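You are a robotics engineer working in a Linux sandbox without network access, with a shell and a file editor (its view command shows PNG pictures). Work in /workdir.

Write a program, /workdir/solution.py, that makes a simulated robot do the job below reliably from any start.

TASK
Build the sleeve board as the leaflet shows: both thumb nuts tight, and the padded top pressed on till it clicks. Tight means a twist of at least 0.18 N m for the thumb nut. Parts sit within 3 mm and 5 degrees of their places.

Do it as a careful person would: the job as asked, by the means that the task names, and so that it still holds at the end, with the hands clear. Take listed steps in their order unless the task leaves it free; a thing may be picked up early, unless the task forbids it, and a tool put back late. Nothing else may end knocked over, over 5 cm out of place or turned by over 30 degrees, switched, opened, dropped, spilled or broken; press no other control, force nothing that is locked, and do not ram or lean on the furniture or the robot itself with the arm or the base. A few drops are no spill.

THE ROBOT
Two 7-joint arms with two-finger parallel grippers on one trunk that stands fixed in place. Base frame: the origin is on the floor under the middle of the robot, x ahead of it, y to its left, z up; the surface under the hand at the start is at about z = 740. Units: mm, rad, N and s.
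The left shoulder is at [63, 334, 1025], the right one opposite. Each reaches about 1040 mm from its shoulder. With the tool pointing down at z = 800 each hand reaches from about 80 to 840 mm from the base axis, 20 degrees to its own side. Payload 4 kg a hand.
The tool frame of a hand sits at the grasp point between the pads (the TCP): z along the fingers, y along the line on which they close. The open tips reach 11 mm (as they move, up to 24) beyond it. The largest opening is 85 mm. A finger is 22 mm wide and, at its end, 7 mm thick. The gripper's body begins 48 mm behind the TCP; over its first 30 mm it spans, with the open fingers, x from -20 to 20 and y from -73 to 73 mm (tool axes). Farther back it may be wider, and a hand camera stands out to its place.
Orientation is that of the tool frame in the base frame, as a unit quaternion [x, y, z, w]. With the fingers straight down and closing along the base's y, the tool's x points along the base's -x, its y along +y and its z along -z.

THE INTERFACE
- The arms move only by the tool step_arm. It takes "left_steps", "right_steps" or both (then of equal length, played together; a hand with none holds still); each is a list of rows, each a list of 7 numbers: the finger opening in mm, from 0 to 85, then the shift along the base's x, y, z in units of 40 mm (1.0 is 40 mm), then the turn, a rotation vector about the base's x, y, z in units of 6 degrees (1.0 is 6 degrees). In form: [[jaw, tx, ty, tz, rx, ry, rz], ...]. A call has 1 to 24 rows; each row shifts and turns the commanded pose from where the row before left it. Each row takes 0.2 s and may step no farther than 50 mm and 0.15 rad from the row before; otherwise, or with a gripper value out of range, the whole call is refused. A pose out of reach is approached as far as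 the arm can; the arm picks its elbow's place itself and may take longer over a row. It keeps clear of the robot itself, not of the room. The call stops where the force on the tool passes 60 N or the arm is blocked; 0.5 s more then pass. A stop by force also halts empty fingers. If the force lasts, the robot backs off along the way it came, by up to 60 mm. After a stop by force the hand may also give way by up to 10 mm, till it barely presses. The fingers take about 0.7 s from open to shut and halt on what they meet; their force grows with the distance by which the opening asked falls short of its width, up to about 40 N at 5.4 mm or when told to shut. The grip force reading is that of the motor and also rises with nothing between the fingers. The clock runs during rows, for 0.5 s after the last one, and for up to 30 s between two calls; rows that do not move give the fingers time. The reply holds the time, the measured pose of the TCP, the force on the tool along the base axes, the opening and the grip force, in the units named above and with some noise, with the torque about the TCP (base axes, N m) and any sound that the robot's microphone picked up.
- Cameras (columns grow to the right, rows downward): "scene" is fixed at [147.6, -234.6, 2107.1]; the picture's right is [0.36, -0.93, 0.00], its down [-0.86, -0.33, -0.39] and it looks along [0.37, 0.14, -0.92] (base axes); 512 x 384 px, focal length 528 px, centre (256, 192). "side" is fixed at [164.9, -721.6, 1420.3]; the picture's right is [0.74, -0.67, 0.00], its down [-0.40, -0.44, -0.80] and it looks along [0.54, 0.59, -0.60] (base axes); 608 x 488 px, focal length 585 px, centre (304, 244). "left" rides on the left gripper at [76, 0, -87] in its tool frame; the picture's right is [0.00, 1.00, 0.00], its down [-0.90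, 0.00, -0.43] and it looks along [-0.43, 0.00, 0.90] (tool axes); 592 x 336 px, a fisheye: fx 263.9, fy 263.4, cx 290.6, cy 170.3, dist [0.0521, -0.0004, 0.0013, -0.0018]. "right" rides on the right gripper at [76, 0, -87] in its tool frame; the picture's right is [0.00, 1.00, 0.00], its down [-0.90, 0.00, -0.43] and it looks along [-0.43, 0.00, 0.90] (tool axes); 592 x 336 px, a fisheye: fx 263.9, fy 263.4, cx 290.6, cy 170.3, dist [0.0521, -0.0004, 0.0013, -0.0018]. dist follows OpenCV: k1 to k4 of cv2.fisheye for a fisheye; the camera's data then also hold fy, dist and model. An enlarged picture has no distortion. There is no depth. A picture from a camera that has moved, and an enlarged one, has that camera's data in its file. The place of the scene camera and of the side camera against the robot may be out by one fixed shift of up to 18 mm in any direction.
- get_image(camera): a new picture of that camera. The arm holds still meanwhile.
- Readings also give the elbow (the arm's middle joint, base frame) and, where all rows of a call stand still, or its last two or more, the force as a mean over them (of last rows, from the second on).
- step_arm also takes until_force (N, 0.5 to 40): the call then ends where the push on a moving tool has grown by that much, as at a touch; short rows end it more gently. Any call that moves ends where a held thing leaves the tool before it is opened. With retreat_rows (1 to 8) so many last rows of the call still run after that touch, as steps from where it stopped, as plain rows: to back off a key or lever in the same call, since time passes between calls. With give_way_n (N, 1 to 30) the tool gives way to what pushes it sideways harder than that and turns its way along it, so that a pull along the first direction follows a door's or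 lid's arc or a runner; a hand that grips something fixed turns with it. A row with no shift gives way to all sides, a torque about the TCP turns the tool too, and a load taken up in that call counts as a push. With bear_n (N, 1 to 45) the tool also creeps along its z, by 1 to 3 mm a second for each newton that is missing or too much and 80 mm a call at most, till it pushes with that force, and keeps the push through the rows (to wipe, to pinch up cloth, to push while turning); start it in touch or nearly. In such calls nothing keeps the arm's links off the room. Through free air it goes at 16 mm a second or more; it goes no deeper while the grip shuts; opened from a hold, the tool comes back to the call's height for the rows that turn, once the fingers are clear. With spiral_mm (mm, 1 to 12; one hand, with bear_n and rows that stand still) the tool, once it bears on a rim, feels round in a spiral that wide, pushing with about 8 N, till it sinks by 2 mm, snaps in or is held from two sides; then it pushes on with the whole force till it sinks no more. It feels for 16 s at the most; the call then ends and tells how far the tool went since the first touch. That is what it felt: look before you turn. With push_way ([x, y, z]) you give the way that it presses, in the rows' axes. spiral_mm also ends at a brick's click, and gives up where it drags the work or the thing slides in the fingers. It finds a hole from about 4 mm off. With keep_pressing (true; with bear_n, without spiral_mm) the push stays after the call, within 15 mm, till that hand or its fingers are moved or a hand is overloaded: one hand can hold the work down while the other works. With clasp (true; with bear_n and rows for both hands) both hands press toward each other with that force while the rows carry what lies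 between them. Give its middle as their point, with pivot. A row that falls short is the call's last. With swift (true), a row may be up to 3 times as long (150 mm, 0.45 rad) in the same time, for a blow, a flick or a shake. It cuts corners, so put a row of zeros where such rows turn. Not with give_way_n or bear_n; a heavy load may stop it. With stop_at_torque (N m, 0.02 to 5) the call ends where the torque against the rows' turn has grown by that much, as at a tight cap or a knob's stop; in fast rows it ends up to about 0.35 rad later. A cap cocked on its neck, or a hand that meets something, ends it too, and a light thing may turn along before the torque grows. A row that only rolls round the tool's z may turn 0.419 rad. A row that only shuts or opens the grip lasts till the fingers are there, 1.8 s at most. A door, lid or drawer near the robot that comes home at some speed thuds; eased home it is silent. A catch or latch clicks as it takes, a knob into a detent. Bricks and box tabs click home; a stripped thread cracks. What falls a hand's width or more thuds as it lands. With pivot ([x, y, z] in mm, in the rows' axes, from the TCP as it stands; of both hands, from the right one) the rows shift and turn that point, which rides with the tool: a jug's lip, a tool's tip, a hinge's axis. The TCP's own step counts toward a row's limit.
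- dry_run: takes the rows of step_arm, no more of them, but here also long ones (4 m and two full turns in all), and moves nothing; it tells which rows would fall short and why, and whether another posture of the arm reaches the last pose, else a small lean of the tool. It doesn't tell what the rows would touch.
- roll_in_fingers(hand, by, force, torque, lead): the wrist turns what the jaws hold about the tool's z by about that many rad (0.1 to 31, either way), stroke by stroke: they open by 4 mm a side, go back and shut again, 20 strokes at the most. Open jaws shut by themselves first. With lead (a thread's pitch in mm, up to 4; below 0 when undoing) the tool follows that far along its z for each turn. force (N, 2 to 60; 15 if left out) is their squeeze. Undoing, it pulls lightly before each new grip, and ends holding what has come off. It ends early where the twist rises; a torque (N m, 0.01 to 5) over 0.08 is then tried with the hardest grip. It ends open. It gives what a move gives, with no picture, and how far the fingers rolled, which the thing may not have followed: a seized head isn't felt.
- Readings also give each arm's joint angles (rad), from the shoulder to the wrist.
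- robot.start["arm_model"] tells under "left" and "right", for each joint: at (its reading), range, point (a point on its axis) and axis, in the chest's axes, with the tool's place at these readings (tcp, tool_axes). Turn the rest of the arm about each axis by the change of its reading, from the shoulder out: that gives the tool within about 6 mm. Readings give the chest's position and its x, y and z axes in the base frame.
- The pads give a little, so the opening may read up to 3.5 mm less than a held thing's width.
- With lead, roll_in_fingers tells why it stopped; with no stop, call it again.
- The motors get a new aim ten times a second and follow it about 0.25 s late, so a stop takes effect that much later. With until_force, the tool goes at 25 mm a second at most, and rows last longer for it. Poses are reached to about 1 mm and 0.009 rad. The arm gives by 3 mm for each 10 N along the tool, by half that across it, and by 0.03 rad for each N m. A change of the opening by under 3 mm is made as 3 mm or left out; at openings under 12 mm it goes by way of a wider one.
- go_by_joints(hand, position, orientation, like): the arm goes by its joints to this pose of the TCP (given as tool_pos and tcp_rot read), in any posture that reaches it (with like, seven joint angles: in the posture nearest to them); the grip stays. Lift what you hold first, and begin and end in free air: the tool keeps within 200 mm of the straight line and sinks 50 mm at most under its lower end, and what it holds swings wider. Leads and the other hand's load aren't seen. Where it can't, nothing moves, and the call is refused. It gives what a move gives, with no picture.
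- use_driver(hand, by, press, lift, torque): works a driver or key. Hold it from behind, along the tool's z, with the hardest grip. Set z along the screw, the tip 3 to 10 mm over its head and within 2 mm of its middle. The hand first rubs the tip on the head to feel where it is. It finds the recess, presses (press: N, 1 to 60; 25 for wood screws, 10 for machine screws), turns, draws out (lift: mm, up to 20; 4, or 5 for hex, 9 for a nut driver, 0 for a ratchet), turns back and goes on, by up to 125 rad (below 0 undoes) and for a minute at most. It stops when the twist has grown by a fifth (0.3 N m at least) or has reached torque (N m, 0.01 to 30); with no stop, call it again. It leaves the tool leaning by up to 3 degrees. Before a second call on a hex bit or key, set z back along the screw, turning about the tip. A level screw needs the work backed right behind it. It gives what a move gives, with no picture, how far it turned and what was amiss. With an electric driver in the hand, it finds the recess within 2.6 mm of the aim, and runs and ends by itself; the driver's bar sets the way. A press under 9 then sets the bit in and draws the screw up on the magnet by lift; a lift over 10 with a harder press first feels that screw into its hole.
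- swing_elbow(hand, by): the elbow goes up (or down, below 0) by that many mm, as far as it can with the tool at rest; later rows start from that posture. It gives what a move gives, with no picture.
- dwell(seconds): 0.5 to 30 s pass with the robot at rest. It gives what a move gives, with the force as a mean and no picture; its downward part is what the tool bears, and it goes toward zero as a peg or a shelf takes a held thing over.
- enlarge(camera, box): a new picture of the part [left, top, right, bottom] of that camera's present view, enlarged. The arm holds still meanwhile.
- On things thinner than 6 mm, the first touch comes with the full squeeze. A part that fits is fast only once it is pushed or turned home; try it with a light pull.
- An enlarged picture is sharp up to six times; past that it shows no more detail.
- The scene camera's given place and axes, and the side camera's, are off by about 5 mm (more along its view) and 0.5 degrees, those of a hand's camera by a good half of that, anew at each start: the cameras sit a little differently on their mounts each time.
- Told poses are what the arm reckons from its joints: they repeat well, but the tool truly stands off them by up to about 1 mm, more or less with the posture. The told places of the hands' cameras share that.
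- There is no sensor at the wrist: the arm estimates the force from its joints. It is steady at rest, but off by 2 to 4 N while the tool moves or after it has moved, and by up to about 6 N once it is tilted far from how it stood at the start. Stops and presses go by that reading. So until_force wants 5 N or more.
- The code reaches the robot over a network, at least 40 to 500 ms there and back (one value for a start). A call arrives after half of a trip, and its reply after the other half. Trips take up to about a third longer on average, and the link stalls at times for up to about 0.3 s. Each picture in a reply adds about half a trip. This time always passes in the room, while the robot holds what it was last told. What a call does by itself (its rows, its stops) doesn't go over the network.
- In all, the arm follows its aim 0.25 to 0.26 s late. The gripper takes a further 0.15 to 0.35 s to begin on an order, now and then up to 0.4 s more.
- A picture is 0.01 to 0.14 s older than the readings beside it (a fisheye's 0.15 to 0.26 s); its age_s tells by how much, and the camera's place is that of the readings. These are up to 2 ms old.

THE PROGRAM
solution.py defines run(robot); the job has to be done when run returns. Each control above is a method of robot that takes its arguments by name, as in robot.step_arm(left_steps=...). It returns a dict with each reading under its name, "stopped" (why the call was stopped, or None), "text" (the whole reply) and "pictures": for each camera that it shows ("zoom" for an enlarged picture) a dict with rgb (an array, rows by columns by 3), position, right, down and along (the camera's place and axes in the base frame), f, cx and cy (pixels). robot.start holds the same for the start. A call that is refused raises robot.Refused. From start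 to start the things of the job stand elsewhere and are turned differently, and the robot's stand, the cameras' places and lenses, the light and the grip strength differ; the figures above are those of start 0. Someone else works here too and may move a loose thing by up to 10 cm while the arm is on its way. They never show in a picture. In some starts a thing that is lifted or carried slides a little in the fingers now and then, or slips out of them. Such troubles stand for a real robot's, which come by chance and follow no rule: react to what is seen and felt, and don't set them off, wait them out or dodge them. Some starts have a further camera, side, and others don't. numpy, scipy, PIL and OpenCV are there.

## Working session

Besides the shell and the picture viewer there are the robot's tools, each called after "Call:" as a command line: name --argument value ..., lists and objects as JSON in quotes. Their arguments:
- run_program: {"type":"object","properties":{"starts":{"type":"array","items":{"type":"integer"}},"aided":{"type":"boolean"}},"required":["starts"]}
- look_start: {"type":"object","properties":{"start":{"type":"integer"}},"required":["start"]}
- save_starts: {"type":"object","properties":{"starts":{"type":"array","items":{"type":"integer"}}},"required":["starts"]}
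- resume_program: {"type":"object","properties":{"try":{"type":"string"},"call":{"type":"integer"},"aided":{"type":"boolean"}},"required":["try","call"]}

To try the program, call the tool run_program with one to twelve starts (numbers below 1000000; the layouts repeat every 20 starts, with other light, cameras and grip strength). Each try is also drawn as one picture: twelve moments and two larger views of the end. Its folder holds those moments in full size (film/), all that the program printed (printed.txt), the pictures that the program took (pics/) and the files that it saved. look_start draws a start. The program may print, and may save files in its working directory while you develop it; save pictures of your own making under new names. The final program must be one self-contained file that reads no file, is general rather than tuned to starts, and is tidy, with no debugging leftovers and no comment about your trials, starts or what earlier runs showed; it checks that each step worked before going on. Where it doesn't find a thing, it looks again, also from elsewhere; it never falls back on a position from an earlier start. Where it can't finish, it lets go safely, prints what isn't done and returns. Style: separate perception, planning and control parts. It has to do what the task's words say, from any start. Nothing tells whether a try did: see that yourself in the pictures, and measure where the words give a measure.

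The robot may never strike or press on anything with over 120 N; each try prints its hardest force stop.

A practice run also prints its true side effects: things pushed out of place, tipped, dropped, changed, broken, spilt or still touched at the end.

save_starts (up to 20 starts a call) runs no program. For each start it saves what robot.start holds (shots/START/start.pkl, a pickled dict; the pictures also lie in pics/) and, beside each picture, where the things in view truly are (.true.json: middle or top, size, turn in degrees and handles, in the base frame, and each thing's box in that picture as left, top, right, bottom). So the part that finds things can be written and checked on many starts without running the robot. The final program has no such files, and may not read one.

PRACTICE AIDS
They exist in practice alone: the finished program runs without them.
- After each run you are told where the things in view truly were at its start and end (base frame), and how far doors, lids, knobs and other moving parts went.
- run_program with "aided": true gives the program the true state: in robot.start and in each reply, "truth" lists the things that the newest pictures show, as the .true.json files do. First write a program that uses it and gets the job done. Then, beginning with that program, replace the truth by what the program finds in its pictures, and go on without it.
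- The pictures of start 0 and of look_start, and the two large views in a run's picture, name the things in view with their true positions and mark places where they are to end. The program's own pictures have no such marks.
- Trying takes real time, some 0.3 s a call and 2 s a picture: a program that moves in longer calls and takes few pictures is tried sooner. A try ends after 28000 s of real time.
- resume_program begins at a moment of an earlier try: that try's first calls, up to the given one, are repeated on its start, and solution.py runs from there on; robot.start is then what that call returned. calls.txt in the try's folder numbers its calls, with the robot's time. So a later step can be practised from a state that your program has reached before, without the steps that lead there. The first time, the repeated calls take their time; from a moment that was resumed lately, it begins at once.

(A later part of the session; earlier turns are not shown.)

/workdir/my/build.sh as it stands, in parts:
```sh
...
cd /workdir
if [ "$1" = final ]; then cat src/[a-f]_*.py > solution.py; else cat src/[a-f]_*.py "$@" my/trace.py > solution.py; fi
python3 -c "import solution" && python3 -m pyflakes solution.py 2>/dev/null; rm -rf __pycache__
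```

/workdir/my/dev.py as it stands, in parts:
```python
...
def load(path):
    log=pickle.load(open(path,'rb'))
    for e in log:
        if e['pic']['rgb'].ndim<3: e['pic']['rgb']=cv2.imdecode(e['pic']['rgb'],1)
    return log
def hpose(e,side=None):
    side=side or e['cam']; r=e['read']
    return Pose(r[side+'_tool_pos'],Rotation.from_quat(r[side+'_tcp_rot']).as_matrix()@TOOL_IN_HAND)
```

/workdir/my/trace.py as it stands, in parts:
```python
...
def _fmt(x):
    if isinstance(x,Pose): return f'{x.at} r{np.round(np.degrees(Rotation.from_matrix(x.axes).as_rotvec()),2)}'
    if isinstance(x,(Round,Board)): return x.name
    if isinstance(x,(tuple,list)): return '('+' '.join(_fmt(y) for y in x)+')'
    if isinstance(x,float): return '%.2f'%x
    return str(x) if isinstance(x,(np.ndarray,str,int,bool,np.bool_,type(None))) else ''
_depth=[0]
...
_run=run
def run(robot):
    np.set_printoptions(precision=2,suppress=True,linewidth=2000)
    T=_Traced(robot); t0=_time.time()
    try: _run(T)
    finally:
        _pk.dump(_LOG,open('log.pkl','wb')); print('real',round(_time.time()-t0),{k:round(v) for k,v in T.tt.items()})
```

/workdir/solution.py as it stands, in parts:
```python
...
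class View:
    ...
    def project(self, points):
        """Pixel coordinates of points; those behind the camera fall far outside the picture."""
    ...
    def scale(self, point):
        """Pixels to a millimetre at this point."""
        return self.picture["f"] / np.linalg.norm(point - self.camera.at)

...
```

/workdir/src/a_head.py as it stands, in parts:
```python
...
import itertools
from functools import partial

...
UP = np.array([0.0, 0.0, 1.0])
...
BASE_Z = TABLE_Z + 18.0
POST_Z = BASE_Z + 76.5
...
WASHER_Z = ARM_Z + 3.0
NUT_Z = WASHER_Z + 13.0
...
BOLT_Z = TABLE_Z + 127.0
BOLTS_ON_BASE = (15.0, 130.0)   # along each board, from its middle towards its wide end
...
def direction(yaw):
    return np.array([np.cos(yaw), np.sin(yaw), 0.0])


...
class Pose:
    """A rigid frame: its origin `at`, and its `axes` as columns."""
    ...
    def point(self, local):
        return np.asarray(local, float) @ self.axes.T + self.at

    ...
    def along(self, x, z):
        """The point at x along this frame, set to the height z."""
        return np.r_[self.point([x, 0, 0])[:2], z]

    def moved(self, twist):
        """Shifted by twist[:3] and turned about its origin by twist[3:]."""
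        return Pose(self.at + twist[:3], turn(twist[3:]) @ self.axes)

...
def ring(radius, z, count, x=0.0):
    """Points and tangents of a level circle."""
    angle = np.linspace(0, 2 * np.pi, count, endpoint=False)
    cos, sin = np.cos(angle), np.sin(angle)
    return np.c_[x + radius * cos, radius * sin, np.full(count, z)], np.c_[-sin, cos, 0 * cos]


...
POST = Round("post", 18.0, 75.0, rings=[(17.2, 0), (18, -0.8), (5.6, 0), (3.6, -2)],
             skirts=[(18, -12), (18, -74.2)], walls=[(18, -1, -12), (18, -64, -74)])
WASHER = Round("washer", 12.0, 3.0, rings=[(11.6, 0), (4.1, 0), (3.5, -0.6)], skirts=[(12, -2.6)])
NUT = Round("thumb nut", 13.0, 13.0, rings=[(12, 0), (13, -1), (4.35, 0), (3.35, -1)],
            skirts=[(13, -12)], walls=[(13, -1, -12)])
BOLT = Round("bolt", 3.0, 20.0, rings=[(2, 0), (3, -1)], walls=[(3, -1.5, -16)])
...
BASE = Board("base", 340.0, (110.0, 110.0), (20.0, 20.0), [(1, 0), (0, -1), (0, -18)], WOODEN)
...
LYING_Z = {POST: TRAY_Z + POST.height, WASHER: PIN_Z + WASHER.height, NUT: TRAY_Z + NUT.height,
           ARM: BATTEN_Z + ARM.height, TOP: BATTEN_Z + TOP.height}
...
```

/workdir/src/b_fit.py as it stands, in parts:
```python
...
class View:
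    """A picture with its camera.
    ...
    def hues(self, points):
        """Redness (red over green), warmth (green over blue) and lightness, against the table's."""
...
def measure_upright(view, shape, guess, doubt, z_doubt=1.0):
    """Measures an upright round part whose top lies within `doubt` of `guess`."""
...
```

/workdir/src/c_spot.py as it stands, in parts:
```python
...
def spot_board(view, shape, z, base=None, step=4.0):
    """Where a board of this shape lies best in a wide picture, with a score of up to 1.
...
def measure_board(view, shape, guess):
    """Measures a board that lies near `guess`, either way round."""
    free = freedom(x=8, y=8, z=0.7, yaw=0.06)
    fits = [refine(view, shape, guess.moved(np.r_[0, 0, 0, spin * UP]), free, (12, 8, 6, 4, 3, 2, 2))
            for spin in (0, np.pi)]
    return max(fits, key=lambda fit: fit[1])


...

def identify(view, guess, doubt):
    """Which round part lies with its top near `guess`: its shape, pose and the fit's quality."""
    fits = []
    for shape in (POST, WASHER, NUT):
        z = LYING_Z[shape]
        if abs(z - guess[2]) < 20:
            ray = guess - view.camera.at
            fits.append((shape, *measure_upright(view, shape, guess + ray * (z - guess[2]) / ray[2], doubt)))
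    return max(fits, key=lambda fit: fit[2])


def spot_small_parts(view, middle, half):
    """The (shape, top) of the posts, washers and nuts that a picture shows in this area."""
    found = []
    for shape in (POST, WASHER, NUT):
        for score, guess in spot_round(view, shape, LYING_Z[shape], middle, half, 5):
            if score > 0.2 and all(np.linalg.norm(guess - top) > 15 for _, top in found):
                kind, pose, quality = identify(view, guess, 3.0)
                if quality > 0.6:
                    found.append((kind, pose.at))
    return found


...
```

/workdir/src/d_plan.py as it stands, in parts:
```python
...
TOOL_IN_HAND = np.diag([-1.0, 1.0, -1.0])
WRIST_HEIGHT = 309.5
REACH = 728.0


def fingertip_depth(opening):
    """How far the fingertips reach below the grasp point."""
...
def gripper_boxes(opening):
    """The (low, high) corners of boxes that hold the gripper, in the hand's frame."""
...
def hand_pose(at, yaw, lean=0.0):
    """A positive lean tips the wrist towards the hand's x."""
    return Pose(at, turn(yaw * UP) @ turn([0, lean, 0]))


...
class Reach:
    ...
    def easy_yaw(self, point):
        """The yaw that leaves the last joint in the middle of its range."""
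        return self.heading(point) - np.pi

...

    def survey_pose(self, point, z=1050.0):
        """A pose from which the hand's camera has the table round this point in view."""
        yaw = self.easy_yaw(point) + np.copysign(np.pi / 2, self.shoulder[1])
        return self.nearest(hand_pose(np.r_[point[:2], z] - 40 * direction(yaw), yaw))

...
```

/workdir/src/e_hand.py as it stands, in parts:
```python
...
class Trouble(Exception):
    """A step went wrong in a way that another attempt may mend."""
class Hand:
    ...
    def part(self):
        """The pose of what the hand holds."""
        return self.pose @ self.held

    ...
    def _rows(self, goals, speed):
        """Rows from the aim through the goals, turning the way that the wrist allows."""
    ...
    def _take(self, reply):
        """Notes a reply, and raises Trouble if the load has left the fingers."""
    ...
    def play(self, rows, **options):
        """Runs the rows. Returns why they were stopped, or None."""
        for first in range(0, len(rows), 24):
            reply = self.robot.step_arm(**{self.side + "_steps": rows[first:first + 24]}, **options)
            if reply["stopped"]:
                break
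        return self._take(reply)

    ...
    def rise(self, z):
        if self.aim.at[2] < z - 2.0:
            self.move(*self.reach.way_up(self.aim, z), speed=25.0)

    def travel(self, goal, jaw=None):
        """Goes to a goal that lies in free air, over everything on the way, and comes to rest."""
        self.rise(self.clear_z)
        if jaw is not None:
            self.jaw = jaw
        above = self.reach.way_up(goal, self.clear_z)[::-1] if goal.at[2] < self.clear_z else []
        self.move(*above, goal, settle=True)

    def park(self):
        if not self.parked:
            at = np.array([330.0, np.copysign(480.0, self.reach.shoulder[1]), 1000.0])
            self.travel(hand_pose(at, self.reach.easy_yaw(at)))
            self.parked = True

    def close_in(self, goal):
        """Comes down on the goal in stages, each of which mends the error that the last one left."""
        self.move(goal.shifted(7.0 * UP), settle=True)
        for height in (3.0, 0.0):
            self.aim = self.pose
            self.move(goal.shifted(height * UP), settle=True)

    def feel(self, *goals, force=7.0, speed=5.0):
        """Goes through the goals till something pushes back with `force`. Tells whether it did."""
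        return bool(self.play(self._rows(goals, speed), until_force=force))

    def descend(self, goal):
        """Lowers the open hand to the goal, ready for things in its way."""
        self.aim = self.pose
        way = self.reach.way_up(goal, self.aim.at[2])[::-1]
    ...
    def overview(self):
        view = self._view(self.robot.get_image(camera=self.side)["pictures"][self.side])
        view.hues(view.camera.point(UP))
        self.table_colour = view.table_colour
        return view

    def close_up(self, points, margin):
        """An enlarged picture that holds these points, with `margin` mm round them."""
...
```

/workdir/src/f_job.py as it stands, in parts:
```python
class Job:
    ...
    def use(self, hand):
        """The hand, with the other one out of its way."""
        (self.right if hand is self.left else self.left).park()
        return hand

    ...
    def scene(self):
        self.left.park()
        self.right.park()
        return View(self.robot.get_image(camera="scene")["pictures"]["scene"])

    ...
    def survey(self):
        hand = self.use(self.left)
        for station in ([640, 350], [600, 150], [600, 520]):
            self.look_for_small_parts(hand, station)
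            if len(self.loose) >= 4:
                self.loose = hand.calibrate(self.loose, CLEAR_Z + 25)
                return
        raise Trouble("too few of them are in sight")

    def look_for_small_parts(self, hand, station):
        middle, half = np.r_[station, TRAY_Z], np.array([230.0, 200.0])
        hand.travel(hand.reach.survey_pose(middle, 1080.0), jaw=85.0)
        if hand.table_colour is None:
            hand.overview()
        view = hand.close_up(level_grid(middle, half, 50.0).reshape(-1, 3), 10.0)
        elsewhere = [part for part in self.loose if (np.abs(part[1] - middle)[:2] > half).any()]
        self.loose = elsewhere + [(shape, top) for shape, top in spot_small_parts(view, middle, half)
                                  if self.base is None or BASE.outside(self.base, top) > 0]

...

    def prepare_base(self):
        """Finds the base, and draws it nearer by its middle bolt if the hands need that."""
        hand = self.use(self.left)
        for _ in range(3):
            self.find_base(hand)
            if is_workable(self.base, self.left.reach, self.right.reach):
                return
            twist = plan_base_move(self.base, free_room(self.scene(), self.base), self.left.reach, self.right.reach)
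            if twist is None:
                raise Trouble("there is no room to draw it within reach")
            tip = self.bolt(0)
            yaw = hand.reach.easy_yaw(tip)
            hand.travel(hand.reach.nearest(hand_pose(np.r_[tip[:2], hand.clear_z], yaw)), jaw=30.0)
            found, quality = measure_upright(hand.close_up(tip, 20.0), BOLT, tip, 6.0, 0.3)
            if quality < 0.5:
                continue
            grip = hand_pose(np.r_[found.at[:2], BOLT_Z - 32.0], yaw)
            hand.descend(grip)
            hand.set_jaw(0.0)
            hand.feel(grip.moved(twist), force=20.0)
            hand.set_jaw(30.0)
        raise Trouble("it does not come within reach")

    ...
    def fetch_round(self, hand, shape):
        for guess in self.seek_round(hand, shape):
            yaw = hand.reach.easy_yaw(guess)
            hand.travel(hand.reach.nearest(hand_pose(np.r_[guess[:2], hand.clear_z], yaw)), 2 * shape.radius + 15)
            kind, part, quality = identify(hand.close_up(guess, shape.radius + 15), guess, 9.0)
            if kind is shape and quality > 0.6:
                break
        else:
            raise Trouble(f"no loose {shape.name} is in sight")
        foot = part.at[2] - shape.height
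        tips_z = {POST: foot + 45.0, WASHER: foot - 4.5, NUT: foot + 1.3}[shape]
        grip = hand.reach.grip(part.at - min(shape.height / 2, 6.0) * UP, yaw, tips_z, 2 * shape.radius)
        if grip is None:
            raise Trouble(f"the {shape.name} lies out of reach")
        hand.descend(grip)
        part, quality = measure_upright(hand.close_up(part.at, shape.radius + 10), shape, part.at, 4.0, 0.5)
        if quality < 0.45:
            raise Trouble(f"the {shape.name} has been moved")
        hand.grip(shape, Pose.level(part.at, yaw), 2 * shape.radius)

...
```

```bash
cd /workdir; ls -d runs/*; for d in runs/00[7-9]* runs/01*; do echo $d; grep -v "^  " $d/printed.txt | cut -c1-250 | tail -12; done
```

```text
runs/002_start0
runs/003_start0
runs/004_start0
runs/005_start0
runs/006_start0
runs/008_start21
runs/008_start27
runs/008_start31
runs/008_start34
runs/008_start21
 [656.44 318.95 757.  ]
 [711.59 321.1  757.49]
 [659.8  228.53 757.03]
 [714.77 230.48 757.42]] [0.01 0.06 0.12 0.16 0.14 0.04 0.04 0.06 0.14 0.15 0.08 0.06 0.05 0.01 0.23 0.03 0.14 0.11])
finding the base: the base's bolts are not in sight
finding the base: the base's bolts are not in sight
finding the base: the base's bolts are not in sight
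finding the base: the base's bolts are not in sight
finding the base: the base's bolts are not in sight
finding the base: the base's bolts are not in sight
Not done: finding the base; the post on the middle bolt; the post on the outer bolt; the arm; the washer on the middle bolt; the washer on the outer bolt; the nut on the middle bolt; tightening the nut on the middle bolt; the nut on the outer bolt; t
real 99 {'step_arm': 69, 'get_image': 7, 'enlarge': 15}
runs/008_start27
 [454.22  23.46 866.67]
 [554.75  76.76 834.91]
 [454.42  23.72 834.84]] [0.23 0.24 0.11 0.06 0.11 0.12 0.27 0.33 0.14 0.3  0.11 0.2 ])
the nut on the middle bolt: no loose thumb nut is in sight
the nut on the outer bolt: no loose thumb nut is in sight
the nut on the outer bolt: no loose thumb nut is in sight
the nut on the outer bolt: no loose thumb nut is in sight
the nut on the outer bolt: no loose thumb nut is in sight
the nut on the outer bolt: no loose thumb nut is in sight
the nut on the outer bolt: no loose thumb nut is in sight
Not done: the nut on the outer bolt; tightening the nut on the outer bolt; the padded top; pressing the padded top home.
real 705 {'step_arm': 289, 'get_image': 4, 'enlarge': 41, 'roll_in_fingers': 341}
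runs/008_start31
 [621.56 319.82 757.48]
 [566.86 321.93 756.47]
 [563.33 232.37 756.47]
 [617.99 230.23 757.35]] [0.05 0.04 0.27 0.05 0.04 0.19 0.04 0.05 0.06 0.1  0.15 0.06 0.01 0.02 0.12 0.13 0.18 0.18])
finding the base: the base's bolts are not in sight
finding the base: the base's bolts are not in sight
finding the base: the base's bolts are not in sight
finding the base: the base's bolts are not in sight
finding the base: the base's bolts are not in sight
finding the base: the base's bolts are not in sight
Not done: finding the base; the post on the middle bolt; the post on the outer bolt; the arm; the washer on the middle bolt; the washer on the outer bolt; the nut on the middle bolt; tightening the nut on the middle bolt; the nut on the outer bolt; t
real 85 {'step_arm': 55, 'get_image': 7, 'enlarge': 15}
runs/008_start34
 [606.71 368.95 757.47]
 [569.19 269.9  756.91]
 [623.32 280.   757.23]
 [552.49 358.67 756.98]] [0.02 0.06 0.19 0.06 0.14 0.05 0.02 0.02 0.02 0.05 0.17 0.03 0.04 0.08 0.21 0.06 0.17 0.05])
finding the base: the left hand fell short
finding the base: the left hand fell short
finding the base: the left hand fell short
finding the base: the left hand fell short
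finding the base: the left hand fell short
finding the base: the left hand fell short
Not done: finding the base; the post on the middle bolt; the post on the outer bolt; the arm; the washer on the middle bolt; the washer on the outer bolt; the nut on the middle bolt; tightening the nut on the middle bolt; the nut on the outer bolt; t
real 58 {'step_arm': 50, 'get_image': 3, 'enlarge': 2}
runs/01*grep: runs/01*/printed.txt: No such file or directory
```

```bash
cd /workdir
cat > my/t9.py <<'E'
exec(open('my/dev.py').read())
for r in ('21','27','31','34'):
    log=load(f'runs/008_start{r}/log.pkl')
    for e in log[:8]:
        R=e['read']
        if e['cam']=='scene' or r=='34': print(r,e['n'],R['left_tool_pos'],R['left_joint angles'],R['left_elbow'],R['right_joint angles'],R['right_elbow'])
d=pickle.load(open('shots/0/start.pkl','rb')); print(d['arm_model']['left']['range'],d['arm_model']['right']['range'])
for s in sorted(glob.glob('shots/*/start.pkl')):
    d=pickle.load(open(s,'rb')); print(s[6:-10],d['left_joint angles'],d['right_joint angles'])
E
python3 my/t9.py; sed -n '/fetch_board/,$p' runs/008_start27/printed.txt | grep -v " pic " | cut -c1-210 | sed -n '1,32p'; grep "roll" runs/008_start27/printed.txt | cut -c1-260
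```

```text
21 14 [329.9, 481.7, 999.6] [-0.337, 0.061, 0.19, 1.958, -0.01, 1.129, 0.021] [83.0, 344.0, 1445.2] [-0.696, 0.066, -0.195, 1.951, 0.012, 1.126, -0.01] [76.8, -351.3, 1444.9]
27 13 [329.6, 479.0, 1000.2] [-0.321, 0.052, 0.197, 1.963, -0.01, 1.126, 0.017] [80.0, 342.0, 1444.8] [-0.143, 0.052, 0.396, 1.967, -0.023, 1.129, 0.038] [83.2, -339.0, 1445.1]
31 14 [331.2, 478.1, 1000.9] [-0.33, 0.056, 0.182, 1.957, -0.009, 1.131, 0.007] [82.1, 343.1, 1444.8] [-0.648, 0.065, -0.145, 1.955, 0.009, 1.122, -0.014] [76.9, -350.0, 1445.1]
34 5 [637.3, 389.8, 1080.9] [2.777, -0.744, 2.508, 0.757, 0.415, 1.735, -1.669] [329.0, 415.1, 1336.8] [-0.241, 0.052, 0.284, 1.963, -0.019, 1.126, 0.021] [82.0, -341.0, 1445.0]
34 6 [637.3, 389.8, 1080.9] [2.777, -0.744, 2.508, 0.757, 0.415, 1.735, -1.669] [329.0, 415.1, 1336.8] [-0.241, 0.052, 0.284, 1.963, -0.019, 1.126, 0.021] [82.0, -341.0, 1445.0]
34 8 [616.2, 325.9, 952.3] [2.747, -0.744, 2.424, 1.25, 0.48, 1.316, -1.871] [326.1, 423.1, 1338.0] [-0.241, 0.052, 0.284, 1.963, -0.019, 1.126, 0.021] [82.0, -341.0, 1445.0]
34 10 [616.6, 325.4, 913.3] [2.618, -0.909, 2.084, 1.318, 0.784, 1.349, -0.515] [352.1, 481.0, 1288.4] [-0.241, 0.052, 0.284, 1.963, -0.019, 1.126, 0.021] [82.0, -341.0, 1445.0]
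34 12 [616.2, 325.9, 912.8] [2.555, -1.063, 1.784, 1.316, 1.025, 1.517, 0.92] [371.0, 521.0, 1235.0] [-0.241, 0.052, 0.284, 1.963, -0.019, 1.126, 0.021] [82.0, -341.0, 1445.0]
34 14 [327.9, 480.4, 1001.4] [1.281, -0.302, 1.541, 1.99, 0.33, 1.178, -0.379] [37.1, 447.1, 1428.2] [-0.241, 0.052, 0.284, 1.963, -0.019, 1.126, 0.021] [82.0, -341.0, 1445.0]
34 17 [329.6, 479.7, 1000.0] [1.649, -1.011, 1.068, 1.979, 0.848, 1.738, -1.208] [97.2, 681.9, 1253.0] [-0.241, 0.052, 0.284, 1.963, -0.019, 1.126, 0.021] [82.0, -341.0, 1445.0]
34 20 [329.3, 481.7, 1000.7] [1.651, -1.033, 1.047, 1.977, 0.857, 1.758, -1.216] [97.1, 687.0, 1245.1] [-0.241, 0.052, 0.284, 1.963, -0.019, 1.126, 0.021] [82.0, -341.0, 1445.0]
[[-3.05433, 3.05433], [-2.19911, 2.19911], [-3.05433, 3.05433], [0.03491, 2.53073], [-3.05433, 3.05433], [-2.04204, 2.04204], [-3.05433, 3.05433]] [[-3.05433, 3.05433], [-2.19911, 2.19911], [-3.05433, 3.05433], [0.03491, 2.53073], [-3.05433, 3.05433], [-2.04204, 2.04204], [-3.05433, 3.05433]]
0 [0.702, 0.468, 0.991, 1.649, -0.408, 1.248, -2.77] [0.016, 0.585, -0.651, 1.342, 0.351, 1.326, 2.471]
1 [-0.365, 0.548, -0.648, 1.393, 0.332, 1.311, 2.847] [-0.002, 0.36, -0.672, 1.496, 0.225, 1.363, 2.457]
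10 [-0.183, 0.25, -0.375, 1.503, 0.091, 1.407, 2.946] [-0.117, 0.581, -0.771, 1.426, 0.408, 1.297, 2.461]
101 [-0.452, 0.271, -1.018, 1.559, 0.23, 1.44, 2.562] [0.183, 0.344, -0.469, 1.351, 0.154, 1.484, 2.499]
11 [-0.077, 0.241, -0.6, 1.489, 0.134, 1.45, 2.611] [-0.077, 0.543, -0.689, 1.4, 0.347, 1.321, 2.515]
12 [-0.541, 0.721, -1.133, 1.388, 0.648, 1.431, 2.567] [-0.093, 0.291, -0.705, 1.435, 0.187, 1.484, 2.532]
13 [0.927, 0.335, 1.168, 1.573, -0.311, 1.438, -2.878] [0.0, 0.559, -0.649, 1.325, 0.333, 1.367, 2.501]
14 [-0.571, 0.628, -1.279, 1.557, 0.607, 1.414, 2.386] [0.038, 0.59, -0.646, 1.304, 0.346, 1.361, 2.466]
15 [-0.183, 0.302, -0.407, 1.623, 0.124, 1.243, 2.894] [-0.115, 0.529, -0.747, 1.349, 0.354, 1.396, 2.519]
16 [-0.148, 0.34, -0.45, 1.538, 0.152, 1.299, 2.819] [0.031, 0.581, -0.651, 1.297, 0.346, 1.375, 2.475]
17 [-0.532, 0.56, -1.126, 1.597, 0.518, 1.316, 2.473] [0.056, 0.38, -0.642, 1.461, 0.229, 1.375, 2.435]
18 [0.691, 0.421, 1.042, 1.616, -0.372, 1.321, -2.733] [-0.047, 0.534, -0.682, 1.319, 0.332, 1.401, 2.522]
19 [-0.51, 0.604, -1.211, 1.517, 0.567, 1.412, 2.41] [0.028, 0.372, -0.665, 1.461, 0.23, 1.389, 2.44]
2 [0.667, 0.257, 1.141, 1.618, -0.234, 1.419, -2.641] [0.714, 0.332, -0.068, 1.529, 0.023, 1.281, 2.354]
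222 [0.255, 0.443, 0.99, 1.33, -0.368, 1.557, -2.447] [0.696, 0.351, -0.096, 1.578, 0.035, 1.215, 2.344]
3 [2.276, -0.782, 1.37, 1.618, 0.77, 1.676, 2.258] [0.112, 0.354, -0.536, 1.489, 0.185, 1.346, 2.485]
343 [-0.243, 0.33, -0.52, 1.606, 0.171, 1.25, 2.833] [0.244, 0.349, -0.398, 1.363, 0.134, 1.456, 2.503]
4 [0.052, 0.262, -0.492, 1.459, 0.124, 1.45, 2.597] [-0.093, 0.539, -0.754, 1.307, 0.363, 1.433, 2.505]
464 [-0.3, 0.443, -0.733, 1.585, 0.309, 1.234, 2.653] [0.017, 0.611, -0.688, 1.33, 0.384, 1.332, 2.436]
5 [0.593, 0.473, 0.944, 1.56, -0.393, 1.309, -2.74] [0.269, 0.368, -0.393, 1.361, 0.14, 1.438, 2.487]
585 [-0.143, 0.319, -0.426, 1.52, 0.134, 1.33, 2.847] [0.009, 0.346, -0.668, 1.41, 0.213, 1.459, 2.47]
6 [2.337, -0.771, 1.407, 1.571, 0.766, 1.682, 2.255] [0.223, 0.424, -0.503, 1.417, 0.208, 1.351, 2.405]
7 [-0.04, 0.562, 0.668, 1.272, -0.34, 1.419, -2.459] [0.387, 0.408, -0.311, 1.255, 0.122, 1.499, 2.459]
706 [-0.593, 0.63, -1.4, 1.436, 0.62, 1.58, 2.382] [0.339, 0.393, -0.344, 1.306, 0.131, 1.466, 2.468]
8 [-0.159, 0.325, -0.438, 1.562, 0.141, 1.285, 2.845] [0.01, 0.319, -0.627, 1.421, 0.187, 1.461, 2.508]
827 [0.546, 0.478, 0.983, 1.566, -0.407, 1.316, -2.653] [0.417, 0.504, -0.337, 1.407, 0.169, 1.258, 2.375]
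9 [0.475, 0.552, 0.747, 1.414, -0.377, 1.319, -2.852] [-0.037, 0.552, -0.679, 1.34, 0.344, 1.368, 2.505]
948 [0.438, 0.597, 0.974, 1.283, -0.483, 1.504, -2.662] [-0.215, 0.548, -0.874, 1.393, 0.419, 1.393, 2.482]
  #64 123.0 (3s) find_board<fetch_board step r  [700.0, -244.7, 1049.8] F[-0.9, -1.1, 0.0] Tz-0.07 w85.2 j-1.49  
     = spot_board ['arm'] ([ 788. -192.  774.] r[  -0.   -0. -165.] 0.67)
  #66 124.9 (1s) find_board<fetch_board step r  [699.6, -245.5, 1050.1] F[-0.5, 0.3, 0.3] Tz-0.03 w85.2 j-1.50  
     = measure_board ['arm'] ([ 780.27 -190.33  773.04] r[  -0.     -0.   -165.18] 0.98)
  #68 128.6 (2s) fetch_board<fit_board step r  [752.7, -197.5, 911.1] F[-0.5, -1.2, -0.1] Tz0.01 w76.4 j0.06  
     = refine ['arm'] ([ 778.93 -190.88  772.87] r[  -0.     -0.   -165.23] 0.92)
  #70 129.4 (1s) fetch_board<fit_board step r  [753.7, -196.4, 910.7] F[-0.5, -0.1, -0.5] Tz0.02 w76.4 j0.06  
  #71 134.8 (3s) fetch_board<fit_board step r until=7.0 [767.5, -194.2, 805.3] F[-0.2, 0.0, 0.2] Tz-0.02 w76.4 j0.05  
  #72 136.7 (1s) fetch_board<fit_board step r until=7.0 [767.6, -193.6, 773.7] F[-0.3, -0.9, 1.3] Tz0.03 w76.4 j0.05  
  #73 138.6 (2s) fetch_board<fit_board step r  [767.6, -193.7, 773.8] F[-1.1, -0.8, 1.0] Tz0.04 w59.2 j0.05  
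     = measure_held ['arm'] ([-12.25   0.25  -1.63] r[ 0.15 -0.99  0.25] 0.91)
  #75 141.1 (3s) fetch_board<fit_board step r  [754.1, -196.4, 910.8] F[-0.1, 0.4, -1.4] Tz-0.11 w59.2 j0.06  
  #76 142.9 (2s) fetch_board<fit_board step r  [596.0, -238.4, 910.9] F[-0.2, -0.1, -1.9] Tz-0.07 w59.2 j0.02  
  #77 145.7 (3s) sight_seat<fit_board step r  [557.5, 4.9, 925.5] F[-1.8, 0.2, -2.0] Tz0.04 w59.2 j-0.20  
     = measure_upright ['bolt'] ([555.08  76.44 866.91] r[0. 0. 0.] 0.78)
  #79 147.8 (2s) sight_seat<fit_board step r  [455.8, -49.3, 925.3] F[0.0, 0.3, -2.0] Tz-0.05 w59.2 j-0.24  
     = measure_upright ['bolt'] ([453.8  22.3 866.9] r[0. 0. 0.] 0.78)
  #81 150.4 (2s) fit_board step r  [559.5, 79.1, 894.4] F[-1.7, 0.3, -2.1] Tz-0.06 w59.2 j-0.28  
     = measure_held ['arm'] ([-11.97   0.06  -1.83] r[ 0.11 -1.06  0.17] 0.94)
  #83 151.7 (1s) lower<fit_board step r  [559.5, 79.1, 892.0] F[-0.6, 0.2, -1.0] Tz-0.07 w59.2 j-0.28  
  #84 152.9 (1s) lower<fit_board step r  [560.3, 79.0, 888.4] F[-0.8, 0.1, -2.5] Tz-0.07 w59.2 j-0.27  
  #85 154.0 (1s) lower<fit_board step r  [559.4, 79.9, 884.9] F[-1.1, 0.0, -2.1] Tz-0.03 w59.2 j-0.27  
  #86 157.4 (3s) lower<fit_board step r until=7.0 [559.6, 79.2, 849.0] F[-1.3, -0.3, 0.7] Tz0.04 w59.2 j-0.28  
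  #87 158.5 (1s) fit_board step r  [559.6, 79.2, 849.1] F[-0.9, 0.1, 0.8] Tz0.04 w74.8 j-0.28  
  #88 160.0 (1s) fit_board step r  [559.6, 79.6, 911.3] F[-1.7, -0.5, -0.2] Tz-0.02 w74.8 j-0.27  
  #89 163.2 (2s) fit_board step r  [571.4, 37.4, 1080.3] F[-1.4, 0.1, 0.7] Tz-0.07 w74.8 j-1.50  
     = measure_board ['arm'] ([570.78  85.58 847.1 ] r[  -0.     -0.   -151.76] 0.88)
  #91 168.0 (3s) use<fit_round step r  [330.3, -479.1, 1000.2] F[-0.5, 1.5, -0.1] Tz0.05 w74.8 j0.03  
  #92 170.7 (2s) fetch_round<fit_round step l  [570.5, 437.2, 909.6] F[-0.7, -0.4, -1.1] Tz-0.04 w38.8 j-0.03  
     = identify [] (thumb nut [571.82 437.65 760.5 ] r[0. 0. 0.] 0.93)
  #94 172.8 (1s) fetch_round<fit_round step l  [580.2, 347.3, 909.7] F[-1.0, -0.8, -0.5] Tz0.02 w38.8 j-0.05  
     = identify [] (thumb nut [581.48 348.77 759.92] r[0. 0. 0.] 0.93)
  #161 345.6 (115s) tighten roll l by=31.0 force=15 torqu=0.08 lead=1.0 [555.1, 78.1, 881.4] F[0.0, -0.4, -0.4] Tz0.01 w38.8 j2.83 {'fingers rolled': 15.882, 'strokes': 6} 
  #162 405.5 (100s) tighten roll l by=31.0 force=15 torqu=0.08 lead=1.0 [555.0, 78.3, 881.2] F[-0.6, -0.2, -0.8] Tz0.09 w38.4 j2.85 {'fingers rolled': 12.566, 'strokes': 5} 
  #163 458.8 (99s) tighten roll l by=31.0 force=15 torqu=0.08 lead=1.0 [555.1, 78.1, 880.0] F[-1.7, 0.5, -0.3] Tz0.19 w38.8 j1.89 {'fingers rolled': 8.762, 'strokes': 5} the twist at the wrist rose to the torque asked for
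  #164 473.4 (28s) tighten roll l by=0.8 force=15 torqu=0.3 lead=1.0 [555.5, 78.4, 879.9] F[-0.9, -0.7, -0.5] Tz-0.08 w38.8 j1.91 {'fingers rolled': 0.593, 'strokes': 2} the twist at the wrist rose to the torque asked for
real 705 {'step_arm': 289, 'get_image': 4, 'enlarge': 41, 'roll_in_fingers': 341}
```

```bash
cd /workdir && cat >> my/dev.py <<'E'
def ev(e):
    m=e.get('mount'); side=e['cam']
    if side not in('left','right'): return View(e['pic'])
    return View(e['pic'],Pose(*m) if m else None,e.get('tc'),[(hpose(e),*b) for b in gripper_boxes(e['read'][side+'_width'])])
import json
def truth(s):
    seen={}
    for f in glob.glob(f'shots/{s%20}/pics/*.true.json'):
        for th in json.load(open(f))['things']: seen.setdefault(th['name'],{})[tuple(th['centre'])]=th
    return {k:list(v.values()) for k,v in seen.items()}
E
cat > my/t10.py <<'E'
exec(open('my/dev.py').read())
for r in (21,27,31,34):
    log=load(f'runs/008_start{r}/log.pkl'); T=truth(r)
    for e in log[1:5]:
        v=ev(e); o=f"{r} {e['n']}"
        for n in('washer','thumb nut'):
            for t in T[n]:
                p,q=measure_upright(v,WASHER if n=='washer' else NUT,np.r_[t['centre'][:2],t['foot_top_z'][1]],8)
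                pts=np.vstack([ring(9,0,24)[0],ring(11,-9,24)[0]])+p.at
                w=v.hues(pts)[:,1]; o+=f' {n[-3:]} {np.percentile(w,50):.2f} {np.percentile(w,85):.2f}'
        print(o)
E
python3 my/t10.py; grep -A1 "pic left.*\(sight_bolt\|check_seated\|fetch_round\)" -A2 runs/008_start27/printed.txt | grep "     =" | cut -c1-130 | head -36
```

```text
21 6 her -0.11 -0.11 her -0.09 -0.08 nut 0.93 0.96 nut 0.92 0.97
21 8 her -0.14 -0.13 her -0.13 -0.12 nut 0.73 0.91 nut 0.91 0.94
21 10 her -0.15 -0.10 her -0.15 -0.10 nut 0.07 0.68 nut 0.04 0.64
21 12 her -0.16 -0.10 her -0.15 -0.11 nut 0.24 0.55 nut 0.62 0.74
27 5 her -0.11 -0.10 her -0.13 -0.12 nut 0.20 0.26 nut 0.31 0.46
27 7 her -0.13 -0.12 her -0.11 -0.10 nut 0.63 0.88 nut 0.88 0.92
27 9 her -0.14 -0.11 her -0.14 -0.12 nut 0.04 0.67 nut -0.02 0.65
27 11 her -0.14 -0.11 her -0.14 -0.11 nut 0.05 0.60 nut 0.16 0.26
31 6 her -0.12 -0.12 her -0.11 -0.11 nut 0.73 0.82 nut 0.87 0.93
31 8 her -0.11 -0.10 her -0.12 -0.11 nut 0.85 0.93 nut 0.87 0.91
31 10 her -0.12 -0.10 her -0.12 -0.11 nut 0.10 0.57 nut 0.03 0.59
31 12 her -0.13 -0.12 her -0.12 -0.09 nut 0.60 0.71 nut 0.68 0.78
34 6 her -0.12 -0.12 her -0.11 -0.11 nut 0.32 0.45 nut 0.87 0.90
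34 8 her -0.12 -0.11 her -0.11 -0.11 nut 0.41 0.74 nut 0.87 0.91
34 10 her -0.12 -0.11 her -0.12 -0.11 nut 0.20 0.59 nut 0.02 0.72
34 12 her -0.12 -0.12 her -0.12 -0.10 nut 0.53 0.70 nut 0.71 0.83
     = identify [] (post [633.18 444.48 821.77] r[0. 0. 0.] 0.80)
     = measure_upright ['post'] ([633.21 444.97 821.53] r[0. 0. 0.] 0.79)
     = measure_held ['post'] ([0.71 0.14 6.85] r[-0.13  0.33 -0.01] 0.94)
     = measure_upright ['bolt'] ([555.28  77.78 866.98] r[0. 0. 0.] 0.84)
     = measure_upright ['post'] ([555.36  77.65 835.35] r[0. 0. 0.] 0.70)
     = identify [] (post [642.85 354.65 821.76] r[0. 0. 0.] 0.83)
     = measure_upright ['post'] ([642.51 355.15 821.27] r[0. 0. 0.] 0.80)
     = measure_held ['post'] ([0.23 0.11 6.79] r[-0.5   0.01  0.05] 0.86)
     = measure_upright ['bolt'] ([453.64  24.01 866.98] r[0. 0. 0.] 0.81)
     = measure_upright ['post'] ([453.77  23.81 835.38] r[0. 0. 0.] 0.74)
     = identify [] (thumb nut [571.82 437.65 760.5 ] r[0. 0. 0.] 0.93)
     = identify [] (thumb nut [581.48 348.77 759.92] r[0. 0. 0.] 0.93)
     = identify [] (washer [516.63 432.12 758.26] r[0. 0. 0.] 0.86)
     = measure_upright ['washer'] ([516.79 432.1  758.08] r[0. 0. 0.] 0.96)
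     = measure_held ['washer'] ([ -0.09   0.27 -17.55] r[ 0.    0.44 -0.28] 0.94)
     = measure_upright ['bolt'] ([555.22  77.61 867.06] r[0. 0. 0.] 0.81)
     = measure_upright ['washer'] ([555.97  78.09 852.61] r[0. 0. 0.] 0.79)
     = identify [] (washer [526.69 342.32 757.94] r[0. 0. 0.] 0.85)
     = measure_upright ['washer'] ([526.47 342.32 757.71] r[0. 0. 0.] 0.94)
     = measure_held ['washer'] ([ -0.19   0.25 -15.46] r[-0.23  0.26  0.09] 0.96)
     = measure_upright ['bolt'] ([453.44  23.86 867.06] r[0. 0. 0.] 0.80)
     = measure_upright ['washer'] ([453.82  23.56 852.99] r[0. 0. 0.] 0.84)
     = identify [] (thumb nut [581.26 348.64 759.99] r[0. 0. 0.] 0.92)
     = measure_upright ['thumb nut'] ([581.23 348.35 759.98] r[0. 0. 0.] 0.87)
     = measure_held ['thumb nut'] ([ -0.03   0.47 -11.6 ] r[-0.52  0.03  0.11] 0.86)
     = measure_upright ['bolt'] ([555.25  77.68 867.03] r[0. 0. 0.] 0.87)
     = measure_upright ['thumb nut'] ([554.19  77.75 865.73] r[0. 0. 0.] 0.78)
```

```bash
cd /workdir && ls -l --time-style=full-iso runs/008*/{solution.py,printed.txt} | cut -c42-; python3 - <<'E'
s=open('src/c_spot.py').read()
old=s[s.index('def identify'):s.index('def spot_small_parts')]
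new='''def looks_brass(view, top):
    """Whether the part with this top is yellow. Its face may glare white, so its side counts too."""
    face, side = ring(8.5, 0, 24)[0], ring(12.5, -8, 48)[0]
    side = side[side @ (view.camera.at - top) > np.percentile(side @ (view.camera.at - top), 65)]
    return np.median(view.hues(top + face)[:, 1]) > 0.12 or np.median(view.hues(top + side)[:, 1]) > 0.45


def identify(view, guess, doubt):
    """Which round part lies with its top near `guess`: its shape, pose and the fit's quality."""
    fits = []
    for shape in (POST, WASHER, NUT):
        z = LYING_Z[shape]
        if abs(z - guess[2]) < 20:
            ray = guess - view.camera.at
            pose, quality = measure_upright(view, shape, guess + ray * (z - guess[2]) / ray[2], doubt)
            miscoloured = shape is not POST and looks_brass(view, pose.at) != (shape is NUT)
            fits.append((shape, pose, quality - 0.2 * miscoloured))
    return max(fits, key=lambda fit: fit[2])


'''
open('src/c_spot.py','w').write(s.replace(old,new))

s=open('src/d_plan.py').read()
s=s.replace('''    def survey_pose(self, point, z=1050.0):''','''    def survey_pose(self, point, z=1050.0, ahead=40.0):''').replace("- 40 * direction(yaw), yaw))","- ahead * direction(yaw), yaw))")
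s=s.replace('''REACH = 728.0
''','''REACH = 728.0
REST_PLACE = np.array([350.0, 560.0, 1000.0])                       # of the left hand
REST_JOINTS = np.array([-0.67, 0.2, 0.0, 1.85, 0.0, 1.1, 0.0])      # elbow up, no joint near its end
''')
open('src/d_plan.py','w').write(s)

s=open('src/e_hand.py').read()
old=s[s.index('    def park('):s.index('    def close_in')]
new='''    def park(self):
        """Goes out of the way, and unwinds the arm there if it is in an awkward posture."""
        if self.parked:
            return
        at = REST_PLACE * [1, np.sign(self.reach.shoulder[1]), 1]
        rest = hand_pose(at, self.reach.easy_yaw(at))
        self.rise(self.clear_z)
        self.play(self._rows([rest], 40.0))
        joints = np.array(self.reading[self.side + "_joint angles"])
        if (np.abs(joints - REST_JOINTS) > [1.0, 0.25, 1.0, 0.3, 0.4, 0.3, 0.6]).any():
            quaternion = Rotation.from_matrix(rest.axes @ TOOL_IN_HAND).as_quat()
            with suppress(self.robot.Refused):
                self._take(self.robot.go_by_joints(hand=self.side, position=at.tolist(),
                                                   orientation=quaternion.tolist(), like=REST_JOINTS.tolist()))
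            self.aim = self.pose
        if np.linalg.norm(self.pose.at - at) > 60.0:
            raise Trouble(f"the {self.side} hand does not get out of the way")
        self.parked = True

'''
open('src/e_hand.py','w').write(s.replace(old,new))
s=open('src/a_head.py').read()
open('src/a_head.py','w').write(s.replace('from functools','from contextlib import suppress\nfrom functools'))

s=open('src/f_job.py').read()
s=s.replace('''        hand = self.use(self.left)
        for station in ([640''','''        hand = self.use(self.left)
        hand.park()
        for station in ([640''')
old=s[s.index("        elsewhere = [part"):s.index('    def prepare_base')]
new='''        found = spot_small_parts(view, middle, half)
        if self.base is not None:
            seats = view.project(np.array([self.base.along(x, z) for x in BOLTS_ON_BASE
                                           for z in (POST_Z, WASHER_Z, NUT_Z)]))
            found = [(shape, top) for shape, top in found
                     if np.linalg.norm(seats - view.project(top), axis=1).min() > 12 * view.scale(top)]
        self.loose = found + [part for part in self.loose if (np.abs(part[1] - middle)[:2] > half).any()]

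    def find_board(self, hand, shape, z):
        """Finds a board, first roughly and then from above with this hand."""
        guess, score = spot_board(self.scene(), shape, z, self.base)
        places = [guess.at] if score > 0.3 else []
        places += [np.array([600.0, y, z]) for y in (0.0, -330.0, 330.0)]
        ahead = 0.0 if hand.load else 40.0
        for place in places:
            hand.travel(hand.reach.survey_pose(place, ahead=ahead), jaw=None if hand.load else 85.0)
            guess, score = spot_board(hand.overview(), shape, z, self.base)
            if score < 0.3:
                continue
            if np.linalg.norm((guess.at - place)[:2]) > 70:
                hand.travel(hand.reach.survey_pose(guess.at, ahead=ahead))
            ends = guess.point([[-shape.length / 2, 0, 0], [shape.length / 2, 0, 0]])
            pose, quality = measure_board(hand.close_up(ends, 45.0), shape, guess)
            if quality > 0.5:
                return pose
        raise Trouble(f"the {shape.name} is not in sight")

    def find_base(self):
        """Finds the base, and tells its ends apart by where the middle bolt stands."""
        hand = self.use(self.left)
        outline = self.find_board(hand, BASE, BASE_Z)
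        view = hand.close_up(outline.along(0, BOLT_Z), 45.0)
        options = [(measure_upright(view, mark, base.along(BOLTS_ON_BASE[0], z), 5.0, 0.3)[1], base)
                   for base in (outline, outline.moved(np.r_[0, 0, 0, np.pi * UP]))
                   for mark, z in ((BOLT, BOLT_Z), (NUT, NUT_Z))]
        quality, base = max(options, key=lambda option: option[0])
        if quality < 0.5:
            raise Trouble("the base's bolts are not in sight")
        self.base = base

'''
s=s.replace(old,new).replace("self.find_base(hand)","self.find_base()")
s=s.replace('''            if kind is shape and quality > 0.6:
                break
''','''            if quality > 0.6 and kind is shape:
                break
            if quality > 0.6:
                self.loose.append((kind, part.at))
''')
s=s.replace('''            self.find_base()
        raise Trouble(f"the {mark''','''            self.find_base()
            self.use(hand)
        raise Trouble(f"the {mark''')
open('src/f_job.py','w').write(s)
s=open('my/trace.py').read()
s=s.replace("    return str(x) if isinstance","    return str(x).replace('\\n','') if isinstance")
s=s.replace("        _pk.dump(_LOG","        _pk.dump(_LOG")
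s=s.replace("""def run(robot):
    np.set""","""def run(robot):
    _so=_sys.stdout; _sys.stdout=open('trace.txt','w',buffering=1)
    try: _run2(robot)
    finally:
        _sys.stdout.close(); _sys.stdout=_so
        print(''.join(l[:160].rstrip()+'\\n' for l in open('trace.txt') if not l.startswith('  ')),end='')
def _run2(robot):
    np.set""")
open('my/trace.py','w').write(s)
E
cat > my/t10.py <<'E'
exec(open('my/dev.py').read())
for r in (21,27,31,34):
    log=load(f'runs/008_start{r}/log.pkl'); T=truth(r)
    for e in log:
        if e['tag'].startswith('look_for') and 'fy' not in e['pic'] and e['n']<185:
            v=ev(e); t0=time.time(); F=spot_small_parts(v,[640,350,746],np.array([230.,200])); o=f"{r} {e['n']}"
            for sh,p in F:
                n={'post':'wooden post'}.get(sh.name,sh.name); o+=f" {sh.name[-4:]}:{min(np.linalg.norm(p[:2]-t['centre'][:2]) for t in T[n]):.0f}"
            print(o,round(time.time()-t0,1))
E
python3 my/t10.py; my/build.sh my/x_torque.py
```

```text
 20:57:57.344995692 +0000 runs/008_start21/printed.txt
 20:56:17.020316694 +0000 runs/008_start21/solution.py
 21:08:02.369021211 +0000 runs/008_start27/printed.txt
 20:56:16.926934677 +0000 runs/008_start27/solution.py
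 20:57:42.364995060 +0000 runs/008_start31/printed.txt
 20:56:16.556943003 +0000 runs/008_start31/solution.py
 20:57:16.101589862 +0000 runs/008_start34/printed.txt
 20:56:16.765932582 +0000 runs/008_start34/solution.py
21 6 post:2 post:2 sher:1  nut:1 sher:1  nut:1 0.8
27 5 post:1 post:2  nut:1  nut:1 sher:1 sher:1 0.7
27 133  nut:1  nut:1 0.7
27 135 0.6
27 137  nut:0  nut:1 0.7
27 139 0.4
27 141  nut:1  nut:1 0.7
27 143 0.6
27 145  nut:1  nut:0 0.7
27 170  nut:1 0.7
27 172 0.6
27 174  nut:0 0.7
27 176 0.5
27 178  nut:1 0.7
27 180 0.6
27 182  nut:1 0.7
27 184 0.5
31 6 post:4 post:4  nut:4 sher:3 sher:4  nut:4 0.7
34 6 post:2 post:1  nut:2 sher:1  nut:1 sher:2 0.7
```

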